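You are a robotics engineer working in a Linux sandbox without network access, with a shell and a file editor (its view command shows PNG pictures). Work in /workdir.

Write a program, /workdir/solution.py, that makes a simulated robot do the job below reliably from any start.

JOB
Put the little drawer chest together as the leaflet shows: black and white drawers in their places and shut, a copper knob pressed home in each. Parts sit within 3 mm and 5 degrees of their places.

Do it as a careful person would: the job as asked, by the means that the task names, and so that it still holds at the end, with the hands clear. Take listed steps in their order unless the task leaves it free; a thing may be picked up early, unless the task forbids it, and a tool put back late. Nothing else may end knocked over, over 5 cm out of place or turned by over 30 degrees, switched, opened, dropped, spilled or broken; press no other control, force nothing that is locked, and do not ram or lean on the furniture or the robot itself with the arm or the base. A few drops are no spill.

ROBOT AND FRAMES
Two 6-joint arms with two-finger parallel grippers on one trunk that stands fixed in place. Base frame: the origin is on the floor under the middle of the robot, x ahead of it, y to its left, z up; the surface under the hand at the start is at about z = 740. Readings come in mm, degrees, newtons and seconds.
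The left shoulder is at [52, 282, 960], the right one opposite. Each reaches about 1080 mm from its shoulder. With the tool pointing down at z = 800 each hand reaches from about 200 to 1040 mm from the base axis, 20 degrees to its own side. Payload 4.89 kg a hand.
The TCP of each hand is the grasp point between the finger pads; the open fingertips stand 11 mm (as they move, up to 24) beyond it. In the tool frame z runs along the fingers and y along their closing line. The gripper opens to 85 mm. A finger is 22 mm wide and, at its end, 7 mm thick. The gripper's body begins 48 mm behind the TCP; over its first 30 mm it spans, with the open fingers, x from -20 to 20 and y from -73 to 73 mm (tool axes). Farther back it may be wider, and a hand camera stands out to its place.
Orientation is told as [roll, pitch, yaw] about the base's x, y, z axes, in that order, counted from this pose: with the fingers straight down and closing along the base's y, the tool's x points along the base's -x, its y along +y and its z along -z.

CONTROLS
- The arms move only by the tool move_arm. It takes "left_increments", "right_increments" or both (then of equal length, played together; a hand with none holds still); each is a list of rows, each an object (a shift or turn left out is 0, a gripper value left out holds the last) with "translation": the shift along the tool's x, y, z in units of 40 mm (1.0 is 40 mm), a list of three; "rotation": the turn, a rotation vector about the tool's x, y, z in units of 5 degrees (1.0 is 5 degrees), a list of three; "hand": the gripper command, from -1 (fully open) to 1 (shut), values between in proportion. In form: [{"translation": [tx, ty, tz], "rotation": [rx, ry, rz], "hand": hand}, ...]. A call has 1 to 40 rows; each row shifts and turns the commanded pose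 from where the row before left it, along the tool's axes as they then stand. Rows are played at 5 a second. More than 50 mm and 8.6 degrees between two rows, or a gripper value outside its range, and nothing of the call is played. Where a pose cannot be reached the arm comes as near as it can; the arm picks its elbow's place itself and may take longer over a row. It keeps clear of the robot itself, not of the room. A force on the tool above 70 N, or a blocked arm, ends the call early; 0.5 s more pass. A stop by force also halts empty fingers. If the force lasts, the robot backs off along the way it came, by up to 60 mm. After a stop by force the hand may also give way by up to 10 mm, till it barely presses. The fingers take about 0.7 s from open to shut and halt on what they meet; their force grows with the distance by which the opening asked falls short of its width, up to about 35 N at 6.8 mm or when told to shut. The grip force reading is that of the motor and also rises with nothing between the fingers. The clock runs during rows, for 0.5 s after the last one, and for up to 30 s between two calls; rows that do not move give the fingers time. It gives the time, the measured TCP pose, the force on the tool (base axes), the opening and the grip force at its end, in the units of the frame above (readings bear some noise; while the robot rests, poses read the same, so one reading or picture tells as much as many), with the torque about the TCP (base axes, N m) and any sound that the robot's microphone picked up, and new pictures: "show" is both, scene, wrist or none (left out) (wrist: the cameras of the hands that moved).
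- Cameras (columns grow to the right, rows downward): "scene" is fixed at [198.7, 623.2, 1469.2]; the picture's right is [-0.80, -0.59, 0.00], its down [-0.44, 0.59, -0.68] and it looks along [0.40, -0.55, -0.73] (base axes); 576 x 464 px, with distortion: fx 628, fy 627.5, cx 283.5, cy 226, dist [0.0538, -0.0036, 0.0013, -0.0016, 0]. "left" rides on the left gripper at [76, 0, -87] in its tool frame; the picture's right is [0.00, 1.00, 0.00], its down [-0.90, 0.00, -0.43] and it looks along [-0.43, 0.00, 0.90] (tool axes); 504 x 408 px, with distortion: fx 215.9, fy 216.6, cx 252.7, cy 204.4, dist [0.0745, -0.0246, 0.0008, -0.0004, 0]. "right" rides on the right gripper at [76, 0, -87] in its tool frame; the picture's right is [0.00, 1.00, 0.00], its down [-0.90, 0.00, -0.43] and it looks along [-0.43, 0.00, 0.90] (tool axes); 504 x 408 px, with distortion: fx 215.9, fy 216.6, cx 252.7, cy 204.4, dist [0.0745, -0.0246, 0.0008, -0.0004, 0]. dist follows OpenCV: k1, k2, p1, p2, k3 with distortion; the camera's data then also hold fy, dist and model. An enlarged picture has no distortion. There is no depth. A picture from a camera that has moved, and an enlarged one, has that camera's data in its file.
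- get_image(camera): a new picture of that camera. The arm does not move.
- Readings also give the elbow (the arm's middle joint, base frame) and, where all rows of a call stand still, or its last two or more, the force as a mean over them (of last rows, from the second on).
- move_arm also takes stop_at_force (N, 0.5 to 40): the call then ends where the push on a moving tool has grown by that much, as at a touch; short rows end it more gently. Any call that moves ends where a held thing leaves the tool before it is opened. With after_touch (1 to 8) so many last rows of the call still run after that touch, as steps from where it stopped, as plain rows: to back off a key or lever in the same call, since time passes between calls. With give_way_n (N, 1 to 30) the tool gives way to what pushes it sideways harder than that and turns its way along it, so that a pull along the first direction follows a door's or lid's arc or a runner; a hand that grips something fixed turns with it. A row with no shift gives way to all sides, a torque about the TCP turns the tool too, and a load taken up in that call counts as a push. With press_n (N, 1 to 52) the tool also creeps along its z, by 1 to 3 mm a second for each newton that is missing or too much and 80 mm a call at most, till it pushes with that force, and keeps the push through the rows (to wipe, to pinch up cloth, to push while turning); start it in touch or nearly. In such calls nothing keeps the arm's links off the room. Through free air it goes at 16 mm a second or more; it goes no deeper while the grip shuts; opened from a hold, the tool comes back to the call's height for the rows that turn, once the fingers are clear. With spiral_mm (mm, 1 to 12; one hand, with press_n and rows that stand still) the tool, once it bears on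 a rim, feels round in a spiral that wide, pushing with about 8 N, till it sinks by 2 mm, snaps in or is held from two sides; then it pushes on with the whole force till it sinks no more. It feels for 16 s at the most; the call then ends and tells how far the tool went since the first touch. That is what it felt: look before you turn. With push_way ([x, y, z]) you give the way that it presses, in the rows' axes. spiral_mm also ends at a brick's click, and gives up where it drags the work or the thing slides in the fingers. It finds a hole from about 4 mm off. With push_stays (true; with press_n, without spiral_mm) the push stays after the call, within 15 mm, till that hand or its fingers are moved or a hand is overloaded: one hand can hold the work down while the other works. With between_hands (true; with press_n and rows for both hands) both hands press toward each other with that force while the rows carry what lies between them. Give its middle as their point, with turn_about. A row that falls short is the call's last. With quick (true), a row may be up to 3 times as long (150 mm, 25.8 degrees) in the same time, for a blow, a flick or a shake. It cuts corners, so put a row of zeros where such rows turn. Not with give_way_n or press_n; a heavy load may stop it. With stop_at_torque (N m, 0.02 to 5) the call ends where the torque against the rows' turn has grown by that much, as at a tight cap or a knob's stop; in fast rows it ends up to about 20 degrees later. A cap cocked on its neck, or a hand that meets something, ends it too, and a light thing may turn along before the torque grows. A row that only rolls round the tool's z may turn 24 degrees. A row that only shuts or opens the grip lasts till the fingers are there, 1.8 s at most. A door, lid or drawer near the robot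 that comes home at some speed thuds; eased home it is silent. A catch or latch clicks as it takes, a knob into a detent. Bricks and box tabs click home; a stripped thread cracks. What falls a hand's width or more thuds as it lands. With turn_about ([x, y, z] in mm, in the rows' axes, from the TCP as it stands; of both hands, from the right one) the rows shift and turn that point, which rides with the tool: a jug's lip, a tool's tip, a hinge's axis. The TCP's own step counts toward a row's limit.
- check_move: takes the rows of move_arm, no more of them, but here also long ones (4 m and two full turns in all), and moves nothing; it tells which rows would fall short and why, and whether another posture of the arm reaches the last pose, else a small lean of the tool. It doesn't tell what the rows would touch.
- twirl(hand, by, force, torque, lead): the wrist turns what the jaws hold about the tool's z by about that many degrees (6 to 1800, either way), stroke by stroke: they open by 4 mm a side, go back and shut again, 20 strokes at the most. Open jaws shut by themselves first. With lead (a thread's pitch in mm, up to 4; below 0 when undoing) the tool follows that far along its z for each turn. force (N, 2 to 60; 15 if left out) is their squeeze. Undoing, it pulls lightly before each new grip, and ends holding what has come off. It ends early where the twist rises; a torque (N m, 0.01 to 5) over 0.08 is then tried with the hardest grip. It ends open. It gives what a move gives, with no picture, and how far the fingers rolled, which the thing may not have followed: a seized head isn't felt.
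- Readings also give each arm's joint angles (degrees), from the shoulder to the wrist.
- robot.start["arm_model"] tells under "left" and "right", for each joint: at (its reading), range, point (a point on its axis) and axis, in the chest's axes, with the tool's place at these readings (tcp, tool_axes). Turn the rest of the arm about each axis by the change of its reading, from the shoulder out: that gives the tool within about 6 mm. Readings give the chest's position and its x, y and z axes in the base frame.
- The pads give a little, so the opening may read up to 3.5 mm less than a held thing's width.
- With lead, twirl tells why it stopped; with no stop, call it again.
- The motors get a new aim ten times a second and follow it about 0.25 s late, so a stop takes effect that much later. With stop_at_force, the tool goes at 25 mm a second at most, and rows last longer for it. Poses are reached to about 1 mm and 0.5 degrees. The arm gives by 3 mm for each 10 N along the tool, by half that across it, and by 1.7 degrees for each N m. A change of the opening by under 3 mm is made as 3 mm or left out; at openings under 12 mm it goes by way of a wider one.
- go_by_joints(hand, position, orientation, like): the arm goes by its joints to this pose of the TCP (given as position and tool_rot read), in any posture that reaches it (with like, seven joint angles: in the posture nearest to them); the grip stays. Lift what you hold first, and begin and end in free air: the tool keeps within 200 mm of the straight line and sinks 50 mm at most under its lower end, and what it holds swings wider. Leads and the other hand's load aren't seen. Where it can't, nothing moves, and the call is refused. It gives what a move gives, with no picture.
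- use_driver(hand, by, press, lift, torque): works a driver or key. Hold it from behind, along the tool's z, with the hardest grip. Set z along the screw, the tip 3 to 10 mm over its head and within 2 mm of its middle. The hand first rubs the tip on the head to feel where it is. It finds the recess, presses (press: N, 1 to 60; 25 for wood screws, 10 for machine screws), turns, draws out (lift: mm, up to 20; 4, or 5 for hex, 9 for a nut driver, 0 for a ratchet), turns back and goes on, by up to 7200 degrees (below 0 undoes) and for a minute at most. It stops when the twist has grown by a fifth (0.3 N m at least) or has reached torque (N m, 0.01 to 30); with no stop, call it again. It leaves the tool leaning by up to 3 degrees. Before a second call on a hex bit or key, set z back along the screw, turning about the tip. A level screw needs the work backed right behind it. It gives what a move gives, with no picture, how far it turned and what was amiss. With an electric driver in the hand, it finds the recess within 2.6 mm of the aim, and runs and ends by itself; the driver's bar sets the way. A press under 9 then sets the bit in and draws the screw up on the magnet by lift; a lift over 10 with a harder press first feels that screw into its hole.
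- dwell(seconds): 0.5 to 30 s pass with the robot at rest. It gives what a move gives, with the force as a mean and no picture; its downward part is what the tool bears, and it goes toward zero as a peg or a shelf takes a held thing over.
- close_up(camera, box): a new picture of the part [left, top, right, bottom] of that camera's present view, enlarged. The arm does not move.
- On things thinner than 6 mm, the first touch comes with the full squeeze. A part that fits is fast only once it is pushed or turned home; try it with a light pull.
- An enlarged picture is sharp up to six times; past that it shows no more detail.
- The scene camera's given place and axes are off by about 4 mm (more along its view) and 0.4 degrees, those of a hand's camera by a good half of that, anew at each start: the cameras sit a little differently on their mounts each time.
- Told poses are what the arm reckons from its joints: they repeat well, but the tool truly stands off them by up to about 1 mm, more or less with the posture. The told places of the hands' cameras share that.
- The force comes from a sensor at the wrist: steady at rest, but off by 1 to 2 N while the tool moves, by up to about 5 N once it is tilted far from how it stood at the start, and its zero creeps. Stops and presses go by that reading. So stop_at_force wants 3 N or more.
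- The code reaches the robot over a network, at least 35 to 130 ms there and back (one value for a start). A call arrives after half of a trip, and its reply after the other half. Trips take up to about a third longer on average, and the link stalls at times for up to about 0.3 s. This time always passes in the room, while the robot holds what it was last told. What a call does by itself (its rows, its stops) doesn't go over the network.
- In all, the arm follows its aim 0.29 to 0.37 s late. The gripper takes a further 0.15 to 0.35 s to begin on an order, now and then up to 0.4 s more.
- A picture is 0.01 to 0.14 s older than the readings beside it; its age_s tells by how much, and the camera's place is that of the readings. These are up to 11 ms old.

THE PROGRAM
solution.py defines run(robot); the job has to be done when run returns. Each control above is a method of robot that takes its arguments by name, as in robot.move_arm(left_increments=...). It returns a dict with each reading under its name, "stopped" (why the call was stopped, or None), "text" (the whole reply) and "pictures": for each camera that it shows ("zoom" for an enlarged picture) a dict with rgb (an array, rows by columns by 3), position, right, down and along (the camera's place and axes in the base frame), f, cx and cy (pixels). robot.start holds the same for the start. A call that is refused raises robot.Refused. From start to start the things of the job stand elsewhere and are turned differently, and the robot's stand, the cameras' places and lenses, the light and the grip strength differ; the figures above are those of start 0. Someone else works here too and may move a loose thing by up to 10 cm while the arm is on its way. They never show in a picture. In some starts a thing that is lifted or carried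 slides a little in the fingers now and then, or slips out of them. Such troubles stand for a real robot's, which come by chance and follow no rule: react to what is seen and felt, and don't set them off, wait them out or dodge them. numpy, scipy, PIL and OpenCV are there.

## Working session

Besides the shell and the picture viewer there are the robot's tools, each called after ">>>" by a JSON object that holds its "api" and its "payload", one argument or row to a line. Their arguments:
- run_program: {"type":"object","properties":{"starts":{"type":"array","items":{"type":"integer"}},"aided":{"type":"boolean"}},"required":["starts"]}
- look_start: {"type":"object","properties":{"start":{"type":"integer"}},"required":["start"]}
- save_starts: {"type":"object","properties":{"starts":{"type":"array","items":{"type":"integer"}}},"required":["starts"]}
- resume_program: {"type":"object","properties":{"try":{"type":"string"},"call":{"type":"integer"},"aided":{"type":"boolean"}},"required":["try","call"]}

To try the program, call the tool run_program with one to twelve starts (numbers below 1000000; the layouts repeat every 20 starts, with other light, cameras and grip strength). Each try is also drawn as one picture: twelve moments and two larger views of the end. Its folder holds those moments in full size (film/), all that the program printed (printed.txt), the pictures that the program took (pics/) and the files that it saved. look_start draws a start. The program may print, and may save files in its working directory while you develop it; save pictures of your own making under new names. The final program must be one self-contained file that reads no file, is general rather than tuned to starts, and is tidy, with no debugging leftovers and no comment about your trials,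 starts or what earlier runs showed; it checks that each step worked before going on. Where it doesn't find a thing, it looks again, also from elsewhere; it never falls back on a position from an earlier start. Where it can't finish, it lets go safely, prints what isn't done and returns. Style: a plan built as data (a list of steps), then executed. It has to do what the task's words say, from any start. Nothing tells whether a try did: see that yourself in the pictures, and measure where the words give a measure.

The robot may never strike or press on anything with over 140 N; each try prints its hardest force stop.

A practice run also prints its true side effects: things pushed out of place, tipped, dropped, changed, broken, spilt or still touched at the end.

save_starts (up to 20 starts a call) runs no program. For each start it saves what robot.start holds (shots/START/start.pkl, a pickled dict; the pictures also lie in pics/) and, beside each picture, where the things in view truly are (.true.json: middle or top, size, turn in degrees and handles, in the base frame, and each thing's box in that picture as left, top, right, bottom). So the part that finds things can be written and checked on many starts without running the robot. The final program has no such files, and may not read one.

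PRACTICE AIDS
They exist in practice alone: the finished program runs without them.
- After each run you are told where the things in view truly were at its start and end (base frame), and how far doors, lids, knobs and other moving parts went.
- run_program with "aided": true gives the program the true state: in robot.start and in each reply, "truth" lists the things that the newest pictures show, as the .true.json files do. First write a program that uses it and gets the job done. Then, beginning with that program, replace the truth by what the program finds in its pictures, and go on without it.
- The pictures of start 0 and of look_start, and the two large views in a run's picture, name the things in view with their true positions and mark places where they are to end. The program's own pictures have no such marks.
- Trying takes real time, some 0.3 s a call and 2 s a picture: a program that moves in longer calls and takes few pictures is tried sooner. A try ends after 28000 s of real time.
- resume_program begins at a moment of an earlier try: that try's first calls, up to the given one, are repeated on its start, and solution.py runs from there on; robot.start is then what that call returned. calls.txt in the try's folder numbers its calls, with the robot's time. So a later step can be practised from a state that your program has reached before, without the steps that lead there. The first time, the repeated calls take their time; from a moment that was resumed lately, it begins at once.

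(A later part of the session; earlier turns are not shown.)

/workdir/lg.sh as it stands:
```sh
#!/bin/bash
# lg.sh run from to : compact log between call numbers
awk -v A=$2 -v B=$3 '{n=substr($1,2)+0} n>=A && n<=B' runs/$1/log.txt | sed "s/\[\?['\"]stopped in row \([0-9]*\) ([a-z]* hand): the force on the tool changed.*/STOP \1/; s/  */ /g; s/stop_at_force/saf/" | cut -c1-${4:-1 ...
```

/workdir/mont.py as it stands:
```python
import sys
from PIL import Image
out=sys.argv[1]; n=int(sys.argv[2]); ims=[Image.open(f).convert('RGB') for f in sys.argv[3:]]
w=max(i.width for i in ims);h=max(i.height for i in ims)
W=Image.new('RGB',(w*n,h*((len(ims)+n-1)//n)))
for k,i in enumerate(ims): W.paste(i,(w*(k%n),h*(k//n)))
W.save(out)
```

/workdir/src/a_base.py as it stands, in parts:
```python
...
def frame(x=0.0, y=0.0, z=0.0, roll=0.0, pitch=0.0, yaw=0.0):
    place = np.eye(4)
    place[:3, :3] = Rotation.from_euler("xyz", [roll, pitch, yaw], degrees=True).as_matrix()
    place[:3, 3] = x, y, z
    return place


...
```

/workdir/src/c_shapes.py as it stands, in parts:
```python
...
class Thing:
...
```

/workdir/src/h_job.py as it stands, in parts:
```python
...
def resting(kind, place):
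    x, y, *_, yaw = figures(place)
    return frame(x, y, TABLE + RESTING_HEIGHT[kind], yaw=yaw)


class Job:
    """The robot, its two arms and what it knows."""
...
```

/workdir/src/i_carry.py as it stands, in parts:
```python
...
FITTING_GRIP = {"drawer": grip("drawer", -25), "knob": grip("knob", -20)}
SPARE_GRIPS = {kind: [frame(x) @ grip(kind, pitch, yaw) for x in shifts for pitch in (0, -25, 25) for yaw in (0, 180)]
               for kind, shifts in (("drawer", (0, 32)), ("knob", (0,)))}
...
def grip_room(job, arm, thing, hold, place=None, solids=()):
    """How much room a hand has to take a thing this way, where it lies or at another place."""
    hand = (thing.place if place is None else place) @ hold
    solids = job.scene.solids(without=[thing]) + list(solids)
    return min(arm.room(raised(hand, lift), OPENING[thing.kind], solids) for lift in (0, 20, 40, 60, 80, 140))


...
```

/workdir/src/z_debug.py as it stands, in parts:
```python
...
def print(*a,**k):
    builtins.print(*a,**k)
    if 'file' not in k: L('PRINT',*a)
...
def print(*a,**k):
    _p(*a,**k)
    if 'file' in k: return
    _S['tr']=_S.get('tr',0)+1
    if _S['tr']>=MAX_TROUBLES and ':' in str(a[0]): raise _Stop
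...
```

View /workdir/v/m.png

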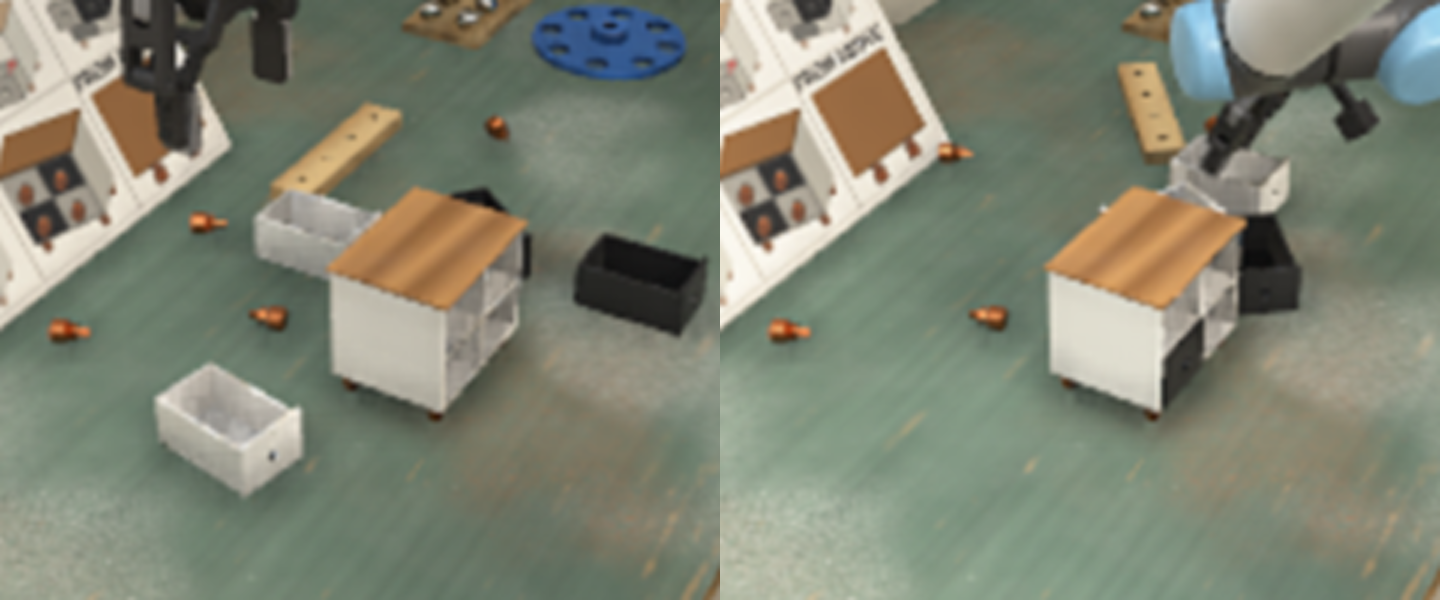

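```bash
cd /workdir && grep -n "insert_knob top right" runs/034_start49/log.txt; n=$(grep -n "insert_knob top right" runs/034_start49/log.txt | head -1 | cut -d: -f1); tail -n +$n runs/034_start49/log.txt | cut -c1-200 | head -90
```

```text
176:[361] insert_knob top right t 620.6
[361] insert_knob top right t 620.6
[364]   fit chest  0.85 [655.5 131.5 740.9  -0.   -0.   -0.9] d [-0.3  0.1  0.9 -0.   0. ] 
[365]   fit drawer  0.88 [651.  101.3 806.8  -0.   -0.   -0.9] d  
[365] pick_up right knob[752. -63.] [-16.    0.   18.7   0.  -20.    0. ] t 623.8
[369]   fit knob  0.82 [751.4 -62.4 750.2   0.   -0.  -38.5] d [-1.   0.1  0.2 -0.   0.1] 
[371]    mv r {'stop_at_force': 7} [739.8 -52.  768.4] [ -0.1 -20.1 -38.5] F [-1.5 -0.5  0.5] T [  8. -22.   9.] gap 29.1 []
[372]   fit knob  0.87 [751.3 -62.2 750.5   0.    0.  -38.4] d [-0.2  0.   0.5  0.   0.1] 
[375]   fit knob HELD 0.76 [751.9 -62.3 761.8  -0.1   0.1 -38.3] d [ 0.4  0.1 -0.2  0.1  0.2] 
[376]    mv r {} [537.  103.7 829.1] [  0.1 -20.2  -1.4] F [-2.   0.8  0.9] T [-13. -30.  -2.] gap 0.0 ['stopped in row 26 (right hand): the held thing left the tool; the commanded pose is now the mea
[376] TROUBLE in insert_knob the knob slipped out of the right hand
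[376] PRINT put in the top right knob: the knob slipped out of the right hand
[376] lift_hands t 645.5
[380] survey t 657.5
[383]   fit knob  0.42 [610.8 147.1 750.4   0.    0.   -1.2] d  
[388]   fit chest  0.93 [656.2 131.1 740.3  -0.    0.   -0.9] d  
[391]   fit knob  0.71 [594.1 146.7 750.   -0.   -0.  -66.9] d  
[395]   fit block  0.95 [ 691.1 -200.1  740.5    0.     0.   -90. ] d  
[401]   scene [('knob', '', [594.0, 147.0, -67.0]), ('block', '', [691.0, -200.0, -90.0]), ('chest', '', [656.0, 131.0, -1.0]), ('drawer', 'black', [652.0, 162.0, -1.0]), ('knob', '', [599.0, 163.0, -
[401] find_front t 700.4
[404]   fit chest  0.88 [655.8 131.  740.8  -0.   -0.   -0.9] d [-0.4 -0.1  0.8 -0.  -0. ] 
[404] guide_chest [640. 130. 740.   0.   0.   0.] t 711.5
[406]   fit chest  0.93 [655.8 131.4 740.5  -0.   -0.   -0.9] d [-0.   0.3  0.5 -0.   0. ] 
[408]   fit chest  0.87 [655.5 131.5 740.7  -0.   -0.   -0.8] d [-0.3  0.1  0.7 -0.   0.1] 
[409]    mv l {'stop_at_force': 4} [655.7 131.2 867.1] [ 0.  -0.1 -0.5] F [ 0.7 -0.6  2.2] T [ 5. 12.  1.] gap 84.8 ["stopped in row 11 (left hand): the force on the tool changed by as much as was ask
[410]    mv l {'press_n': 13} [655.7 130.9 866.7] [ 0.1 -0.1 -0.5] F [-1.5  0.4 12. ] T [13. 23.  1.] gap 85.7 []
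[411]    mv l {'press_n': 13} [641.5 131.  866.6] [-0.1 -0.3 -0.2] F [ 4.3  0.5 13.3] T [ 24.  31. -16.] gap 85.7 []
[414]   fit chest  0.94 [641.7 130.9 740.2  -0.    0.   -0.6] d [-0.3  0.2  0.2  0.  -0.4] 
[414] find_front t 727.2
[416]   fit chest  0.86 [641.1 130.6 740.7  -0.    0.   -0.6] d [-0.6 -0.2  0.7  0.  -0. ] 
[416] guide_chest [641.1 130.6 740.7  -0.    0.   -0.6] t 730.1
[418]   fit chest  0.93 [641.6 130.8 740.5  -0.    0.   -0.6] d [0.5 0.2 0.5 0.  0. ] 
[420]   fit chest  0.92 [641.7 131.1 740.2   0.    0.   -0.6] d [ 0.1  0.3  0.2  0.  -0. ] 
[421]    mv l {'stop_at_force': 4} [641.3 129.8 867.1] [ 0.1  0.  -0.7] F [1.1 0.4 1.7] T [-3. 18.  2.] gap 84.8 ["stopped in row 11 (left hand): the force on the tool changed by as much as was asked;
[422]    mv l {'press_n': 13} [641.3 129.4 866.6] [ 0.1 -0.1 -0.7] F [-3.7 -0.6 14.1] T [ 3. 27.  6.] gap 85.7 []
[423]    mv l {'press_n': 13} [641.3 130.8 866.6] [-0.3 -0.1 -0.5] F [-1.4 -3.  13.9] T [12. 18.  3.] gap 85.7 []
[426]   fit chest  0.94 [641.7 130.8 740.4  -0.    0.   -0.4] d [0.4 0.4 0.4 0.  0.1] 
[426] find_front t 745.3
[428]   fit chest  0.81 [641.5 130.4 741.   -0.   -0.   -0.5] d [-0.2 -0.4  1.  -0.  -0.1] 
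[428] guide_chest [641.5 130.4 741.   -0.   -0.   -0.5] t 748.3
[430]   fit chest  0.91 [641.7 130.8 740.5  -0.    0.   -0.5] d [ 0.2  0.5  0.5  0.  -0. ] 
[432]   fit chest  0.94 [641.9 130.9 740.3   0.    0.   -0.5] d [ 0.2  0.1  0.3  0.  -0. ] 
[433]    mv l {'stop_at_force': 4} [642.2 130.5 867.2] [ 0.1  0.1 -0.5] F [ 1.5 -0.8  2.1] T [11. 15.  3.] gap 84.8 ["stopped in row 11 (left hand): the force on the tool changed by as much as was ask
[434]    mv l {'press_n': 13} [642.2 130.7 866.7] [-0.1 -0.1 -0.5] F [ 1.4 -1.3 12. ] T [ 8. 20.  3.] gap 85.7 []
[435]    mv l {'press_n': 13} [642.2 130.2 866.7] [ 0.1 -0.1 -0.5] F [ 0.8  1.2 14.3] T [ 8. 26.  1.] gap 85.7 []
[438]   fit chest  0.94 [641.8 130.7 740.3  -0.    0.   -0.5] d [-0.6  0.1  0.3  0.  -0. ] 
[438] find_front t 763.8
[440]   fit chest  0.88 [641.3 130.5 740.9  -0.   -0.   -0.5] d [-0.5 -0.2  0.9 -0.   0.1] 
[440] guide_chest [641.3 130.5 740.9  -0.   -0.   -0.5] t 766.7
[442]   fit chest  0.93 [641.6 130.6 740.4  -0.    0.   -0.5] d [ 0.3  0.   0.4  0.  -0. ] 
[444]   fit chest  0.92 [641.9 131.1 740.3   0.    0.   -0.4] d [0.2 0.5 0.3 0.  0. ] 
[445]    mv l {'stop_at_force': 4} [642.1 130.3 866.9] [ 0.  -0.1 -0.4] F [ 1.4 -0.6  2.4] T [ 9. 17.  3.] gap 84.8 ["stopped in row 11 (left hand): the force on the tool changed by as much as was ask
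[446]    mv l {'press_n': 13} [642.  130.3 866.5] [ 0.  -0.2 -0.4] F [ 1.3 -1.3 12. ] T [ 8. 25.  4.] gap 85.7 []
[447]    mv l {'press_n': 13} [642.1 130.1 866.5] [ 0.   0.1 -0.4] F [ 1.9 -0.5 13.5] T [22. 10.  2.] gap 85.7 []
[450]   fit chest  0.93 [641.5 130.7 740.5  -0.    0.   -0.6] d [-0.5  0.5  0.5  0.  -0.2] 
[450] find_front t 782.1
[452]   fit chest  0.88 [641.1 130.5 740.6  -0.   -0.   -0.5] d [-0.4 -0.3  0.6 -0.   0. ] 
[452] guide_chest [641.1 130.5 740.6  -0.   -0.   -0.5] t 785.0
[454]   fit chest  0.92 [641.1 130.8 740.5  -0.   -0.   -0.6] d [ 0.   0.3  0.5 -0.  -0. ] 
[456]   fit chest  0.89 [640.9 131.  740.4  -0.   -0.   -0.4] d [-0.3  0.2  0.4 -0.   0.2] 
[457]    mv l {'stop_at_force': 4} [641.7 130.3 867. ] [ 0.   0.  -0.4] F [ 1.6 -0.8  1.4] T [10. 22.  2.] gap 84.8 ["stopped in row 11 (left hand): the force on the tool changed by as much as was ask
[458]    mv l {'press_n': 13} [641.7 130.  866.6] [ 0.  -0.1 -0.4] F [-1.   0.2 11.9] T [16. 29.  2.] gap 85.7 []
[459]    mv l {'press_n': 13} [641.7 130.4 866.6] [-0.1 -0.2 -0.5] F [ 1.6 -1.  11.8] T [ 5. 30. 23.] gap 85.7 []
[462]   fit chest  0.94 [641.2 130.5 740.6  -0.   -0.   -0.5] d [-1.1  0.1  0.6 -0.  -0.1] 
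[462] find_front t 800.6
[464]   fit chest  0.87 [641.2 130.4 741.   -0.   -0.   -0.6] d [ 0.  -0.1  1.  -0.  -0.1] 
[464] guide_chest [641.2 130.4 741.   -0.   -0.   -0.6] t 803.5
[466]   fit chest  0.93 [641.3 130.6 740.4  -0.    0.   -0.6] d [0.1 0.2 0.4 0.  0.1] 
[468]   fit chest  0.93 [641.7 130.7 740.4   0.    0.   -0.6] d [ 0.4  0.1  0.4  0.  -0. ] 
[469]    mv l {'stop_at_force': 4} [641.5 130.5 867. ] [ 0.   0.1 -0.8] F [ 1.2 -0.9  2.2] T [10. 19.  3.] gap 84.8 ["stopped in row 11 (left hand): the force on the tool changed by as much as was ask
[470]    mv l {'press_n': 13} [641.5 130.2 866.6] [ 0.1 -0.1 -0.8] F [-1.2  0.3 12.3] T [14. 22.  1.] gap 85.7 []
[471]    mv l {'press_n': 13} [641.5 130.2 866.6] [ 0.1 -0.1 -0.8] F [-1.7  0.2 14.4] T [18. 24.  3.] gap 85.7 []
[474]   fit chest  0.95 [641.5 130.7 740.4  -0.    0.   -0.6] d [-0.2  0.2  0.4  0.   0.3] 
[474] find_front t 819.0
[476]   fit chest  0.81 [641.3 130.3 740.8  -0.   -0.   -0.5] d [-0.2 -0.4  0.8 -0.   0. ] 
[476] guide_chest [641.3 130.3 740.8  -0.   -0.   -0.5] t 821.9
[478]   fit chest  0.94 [641.2 130.7 740.4  -0.   -0.   -0.6] d [-0.1  0.3  0.4 -0.  -0.1] 
[480]   fit chest  0.93 [641.5 130.9 740.3   0.    0.   -0.6] d [ 0.3  0.2  0.3  0.  -0. ] 
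[481]    mv l {'stop_at_force': 4} [641.7 130.  867. ] [ 0.1  0.  -0.4] F [ 1.1 -0.6  1.7] T [ 7. 14.  2.] gap 84.8 ["stopped in row 12 (left hand): the force on the tool changed by as much as was ask
[482]    mv l {'press_n': 13} [641.7 129.6 866.6] [ 0.1 -0.1 -0.4] F [-1.9  0.8 14.4] T [10. 23.  2.] gap 85.7 []
[483]    mv l {'press_n': 13} [641.7 129.8 866.6] [ 0.  -0.1 -0.4] F [ 1.1 -1.1 11.8] T [ 7. 22.  1.] gap 85.7 []
[486]   fit chest  0.93 [641.2 130.8 740.3  -0.   -0.   -0.6] d [-0.4  0.7  0.3 -0.  -0.1] 
[486] find_front t 837.3
[488]   fit chest  0.87 [641.2 130.6 740.8  -0.   -0.   -0.5] d [ 0.  -0.2  0.8 -0.   0.1] 
[488] guide_chest [641.2 130.6 740.8  -0.   -0.   -0.5] t 840.2
[490]   fit chest  0.92 [641.5 130.8 740.6  -0.    0.   -0.6] d [ 0.3  0.2  0.6  0.  -0. ] 
[492]   fit chest  0.94 [641.7 130.7 740.3   0.    0.   -0.6] d [ 0.2 -0.1  0.3  0.  -0. ] 
[493]    mv l {'stop_at_force': 4} [641.8 130.2 867. ] [ 0.   0.  -0.5] F [ 0.9 -0.5  1.9] T [ 5. 13.  0.] gap 84.8 ["stopped in row 11 (left hand): the force on the tool changed by as much as was ask
[494]    mv l {'press_n': 13} [641.8 130.  866.6] [ 0.1 -0.1 -0.5] F [-1.6  0.2 12.1] T [15. 19.  1.] gap 85.7 []
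[495]    mv l {'press_n': 13} [641.7 130.  866.6] [ 0.  -0.2 -0.5] F [ 2.7 -0.5 13.3] T [14. 22. -1.] gap 85.7 []
[498]   fit chest  0.93 [641.5 130.4 740.4  -0.    0.   -0.6] d [-1.1  0.4  0.4  0.  -0.1] 
```

```bash
cd /workdir && grep -B12 -A28 "PRINT put in the top right knob: no hand" runs/034_start52/log.txt | grep -v "   mv" | cut -c1-700
```

```text
[359]   fit knob HELD 0.58 [533.  101.1 828.    0.    0.    0.3] d [ 0.1 -0.  -0.1  0.1 -0.1] 
[377]   fit chest  0.79 [613.1  70.1 740.9  -0.   -0.    0.6] d [ 0.5 -0.5  0.9 -0.   0.4] 
[378]   fit knob  0.80 [555.9 100.1 827.2   0.    0.3   0.2] d  
[378]   state [(0.1, -0.0, 1), (-0.2, -0.0, 1), (-0.7, -0.0, 1), (0.9, None, 0)]
[378] insert_knob top right t 694.8
[378] relocate   t 694.8
[378] TROUBLE in relocate no hand can move the knob
[378] TROUBLE in insert_knob no hand can move the knob
[378] PRINT put in the top right knob: no hand can move the knob
[378] lift_hands t 694.8
[381] survey t 705.3
[384]   fit knob  0.42 [566.8  79.2 750.4  -0.    0.   -0.2] d  
[389]   fit chest  0.93 [614.8  69.6 740.8   0.   -0.    0.9] d  
[392]   fit block  0.91 [ 692.5 -150.4  741.4    0.    -0.   -89.7] d  
[393]   fit knob  0.75 [ 732.5 -278.3  749.9   -0.    -0.   -59.1] d  
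[402]   scene [('block', '', [693.0, -150.0, -90.0]), ('knob', '', [733.0, -278.0, -59.0]), ('chest', '', [615.0, 70.0, 1.0]), ('drawer', 'black', [610.0, 101.0, 1.0]), ('knob', '', [557.0, 99.0, 1.0]), ('drawer', 'white', [611.0, 39.0, 1.0]), ('knob', '', [558.0, 38.0, 0.0]), ('drawer', 'white', [611.0, 101.0, 1.0]), ('knob', '', [558.0, 99.0, 1.0]), ('drawer', 'black', [610.0, 40.0, 1.0])] [[[997.0, 196.0], [1009.0, 528.0]], [[771.0, -205.0], [768.0, 222.0]], [[995.0, -552.0], [997.0, -198.0]], [[1005.0, 196.0], [1007.0, 558.0]]]
[402] find_front t 750.0
[405]   fit chest  0.87 [614.   69.9 741.1  -0.   -0.    0.7] d [-0.8  0.3  1.1 -0.  -0.2] 
[405] insert_knob top right t 761.7
[409]   fit chest  0.84 [613.3  70.  740.7   0.   -0.    0.4] d [-0.8  0.2  0.7 -0.  -0.3] 
[410]   fit drawer  0.77 [607.7  40.1 808.   -0.1  -0.5   0.1] d  
[410] pick_up right knob[ 733. -278.] [-16.    0.   18.7   0.  -20.    0. ] t 777.2
[414]   fit knob  0.83 [ 729.6 -277.1  749.6   -0.    -0.   -59.2] d [-2.5 -1.8 -0.4 -0.  -0. ] 
[417]   fit knob  0.88 [ 729.1 -276.9  750.3   -0.    -0.   -59.4] d [-0.4 -0.3  0.3 -0.  -0.2] 
[420]   fit knob HELD 0.71 [ 729.7 -276.7  762.3    0.3   -0.   -59.1] d [ 0.2  0.1 -0.   0.   0.2] 
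[422]   fit knob HELD 0.70 [506.9  39.5 826.8  -0.4   0.    0.4] d [-0.1 -0.   0.1 -0.1 -0. ] 
[422] place_backstop top right t 803.7
[426]   fit chest  0.95 [614.3  69.9 740.1   0.   -0.    0.8] d [ 1.  -0.1  0.1 -0.   0.4] 
[433]   fit knob HELD 0.74 [535.5  39.6 827.9   0.1   0.2   0.5] d [ 0.1  0.  -0.1  0.   0.1] 
[450]   fit chest  0.79 [615.9  71.6 740.7  -0.   -0.   -0.3] d [ 0.6  1.5  0.7 -0.  -0.8] 
[451]   fit knob  0.81 [558.2  40.5 827.6   0.    0.2  -0.1] d  
[451]   state [(0.1, -0.0, 1), (-0.2, -0.0, 1), (-0.7, 0.0, 1), (-0.0, -0.0, 1)]
```

```bash
cd /workdir && grep "scene" runs/034_start52/log.txt | head -1 | cut -c1-900; cat > t16.py <<'EOF'
from t12 import *
job=Job(R); sc=job.scene
sc.chest.place=frame(613,70,740); sc.chest_seen=True
sc.leaflets=[np.c_[np.array(f,float),[740,740]] for f in [[[771.0, -205.0], [768.0, 222.0]]]]
for kx,bx in ((733,693),(728,690),(725,692)):
    L=[('knob',kx,-278,-59),('block',bx,-150,-90)]
    sc.loose=[Thing(k,resting(k,frame(x,y,yaw=a))) for k,x,y,a in L]
    k=sc.loose[0]
    for arm in job.arms.values():
        print(arm.side,[round(grip_room(job,arm,k,h),1) for h in [FITTING_GRIP['knob']]+SPARE_GRIPS['knob']])
EOF
python t16.py; ls shots
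```

```text
[33]   scene [('drawer', 'white', [604.0, 208.0, 2.0]), ('drawer', 'black', [670.0, 358.0, 22.0]), ('knob', '', [722.0, 97.0, -101.0]), ('knob', '', [895.0, 8.0, -53.0]), ('drawer', 'white', [591.0, -71.0, 13.0]), ('knob', '', [613.0, -174.0, -117.0]), ('block', '', [692.0, -150.0, -90.0]), ('drawer', 'black', [422.0, -97.0, 30.0]), ('knob', '', [523.0, -191.0, -141.0]), ('chest', '', [606.0, 79.0, 61.0])] [[[995.0, 202.0], [1009.0, 528.0]], [[771.0, -205.0], [768.0, 222.0]], [[996.0, -550.0], [998.0, -218.0]]]
left [np.float64(23.6), -inf, -inf, np.float64(22.3), -inf, -inf, np.float64(22.3)]
right [np.float64(23.6), np.float64(28.4), np.float64(28.4), np.float64(22.3), np.float64(30.6), np.float64(30.6), np.float64(22.3)]
left [np.float64(21.8), -inf, -inf, np.float64(20.5), -inf, -inf, np.float64(20.5)]
right [np.float64(21.8), np.float64(26.7), np.float64(26.7), np.float64(20.5), np.float64(28.9), np.float64(28.9), np.float64(20.5)]
left [np.float64(17.6), -inf, -inf, np.float64(16.2), -inf, -inf, np.float64(16.2)]
right [np.float64(17.6), np.float64(22.6), np.float64(22.6), np.float64(16.2), np.float64(24.9), np.float64(24.9), np.float64(16.2)]
0
1
10
11
12
13
14
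15
16
17
18
19
2
3
4
5
6
7
8
9
```

```bash
cd /workdir && ./lg.sh 034_start48 360 433 | cut -c1-170; python mont.py v/m.png 2 runs/034_start48/f0385_drawer.jpg runs/034_start48/f0409_drawer.jpg runs/034_start48/f0433_drawer.jpg runs/034_start48/f0408_chest.jpg
```

```text
[360] shut_drawer top left t 710.5
[363] fit chest 0.79 [525.2 88.7 739.2 -0. 0. -0.1] d [ 1.1 -0.1 -0.8 0. -0.2] 
[364] fit drawer 0.87 [473.1 119.7 805.8 -0.2 -2.6 0.2] d 
[368] mv r {'saf': 8} [454.6 120.2 853.2] [ 0.2 -28.2 -0.3] F [-3.4 -0.1 0.3] T [ -1. -30. -4.] gap 0.0 []
[372] fit chest 0.79 [527.3 88.7 739. -0. 0. -1. ] d [ 2.1 0.1 -1. 0. -0.9] 
[373] fit drawer 0.76 [519.5 119.9 806.9 -0.1 0.2 -0.7] d 
[373] state [(-0.6, None, 0), (0.5, None, 0), (3.9, None, 0)]
[373] shut_drawer top left t 729.4
[376] fit chest 0.81 [526.1 88.9 739. -0. -0. -0.9] d [-1.2 0.1 -1. -0. 0.2] 
[377] fit drawer 0.76 [520.5 119.8 806.1 -0.1 0.4 -0.7] d [14.5 -0.2 1.1 0.4 0.1] 
[380] mv r {'saf': 8} [455.9 120.8 853.7] [ 0.2 -28. -1. ] F [-2.1 -0.1 0.5] T [ 4. -21. -1.] gap 0.0 []
[384] fit chest 0.81 [528.4 88.7 739. -0. 0. -1.6] d [ 2.3 -0.1 -1. 0. -0.7] 
[385] fit drawer 0.75 [522.1 119.9 805.8 -0. 0.5 -1.3] d [13.4 -0.1 0.8 0.5 0.2] 
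[385] state [(-0.6, None, 0), (0.5, None, 0), (2.6, None, 0)]
[385] shut_drawer top left t 742.9
[388] fit chest 0.82 [527.3 88.9 739. -0. -0. -1.5] d [-1.1 0.1 -1. -0. 0.1] 
[389] fit drawer 0.78 [523. 119.7 805.1 -0.1 0.7 -1.4] d [15.4 -0.3 0.1 0.7 0. ] 
[392] mv r {'saf': 8} [457.6 121.8 853.3] [ -0.1 -27.8 -1.3] F [-2.3 -0.8 0.5] T [ 11. -19. 4.] gap 0.0 []
[396] fit chest 0.80 [529. 88.9 739.2 -0. 0. -2.4] d [ 1.7 0.1 -0.8 0. -1. ] 
[397] fit drawer 0.74 [523.4 120. 806.2 -0.1 0.4 -2. ] d 
[397] state [(-0.6, None, 0), (0.5, None, 0), (2.5, None, 0)]
[397] shut_drawer top left t 756.2
[400] fit chest 0.82 [528.2 88.8 739.1 -0. -0. -1.9] d [-0.8 -0.2 -0.9 -0. 0.5] 
[401] fit drawer 0.78 [524.6 119.6 804.9 -0.1 0.8 -1.9] d [15.8 -0.3 -0.2 0.8 0. ] 
[404] mv r {'saf': 8} [458.6 122.8 853.4] [ -0.2 -28.4 -1.8] F [-3.2 0.3 0.8] T [ 0. -23. -3.] gap 0.0 []
[408] fit chest 0.81 [530. 89. 739.1 -0. 0. -2.7] d [ 1.8 0.3 -0.9 0. -0.8] 
[409] fit drawer 0.75 [524.7 120.1 806. -0.1 0.5 -2.4] d [13.7 -0.2 0.8 0.5 0.3] 
[409] state [(-0.6, None, 0), (0.5, None, 0), (2.3, None, 0)]
[409] shut_drawer top left t 769.3
[412] fit chest 0.77 [529.3 89. 739.2 -0. -0. -2.5] d [-0.8 -0.1 -0.8 -0. 0.2] 
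[413] fit drawer 0.80 [525.7 119.8 805. -0.1 0.9 -2.4] d [15.7 -0.4 -0.2 0.9 0.1] 
[416] mv r {'saf': 8} [459.4 123.2 853.8] [ 0.5 -28.1 -2.6] F [-3.1 -0.3 0.9] T [ 9. -19. 3.] gap 0.0 []
[420] fit chest 0.76 [530.9 88.8 739.3 0. 0. -2.9] d [ 1.7 -0.2 -0.7 0. -0.4] 
[421] fit drawer 0.76 [525.3 119.8 806.3 -0.1 0.4 -2.7] d [13.4 -0.2 1. 0.4 0.2] 
[421] state [(-0.6, None, 0), (0.5, None, 0), (2.6, None, 0)]
[421] shut_drawer top left t 782.6
[424] fit chest 0.79 [529.8 89. 739.4 -0. -0. -2.7] d [-1.1 0.2 -0.6 -0. 0.2] 
[425] fit drawer 0.77 [525.6 120. 806. -0.1 0.6 -2.6] d [14.8 -0.3 0.6 0.6 0.1] 
[428] mv r {'saf': 8} [460.5 123.1 853.1] [ -0.3 -28. -2.3] F [-2.9 0.1 0.2] T [ -1. -22. -2.] gap 0.0 []
[432] fit chest 0.81 [531.2 88.8 739.2 -0. 0. -3.1] d [ 1.4 -0.2 -0.8 0. -0.4] 
[433] fit drawer 0.77 [528.1 119.7 804.8 -0.1 0.4 -3. ] d [15.7 -0.3 -0.4 0.4 0.1] 
[433] state [(-0.6, None, 0), (0.5, None, 0), (0.3, None, 0)]
[433] insert_drawer top right t 795.7
```

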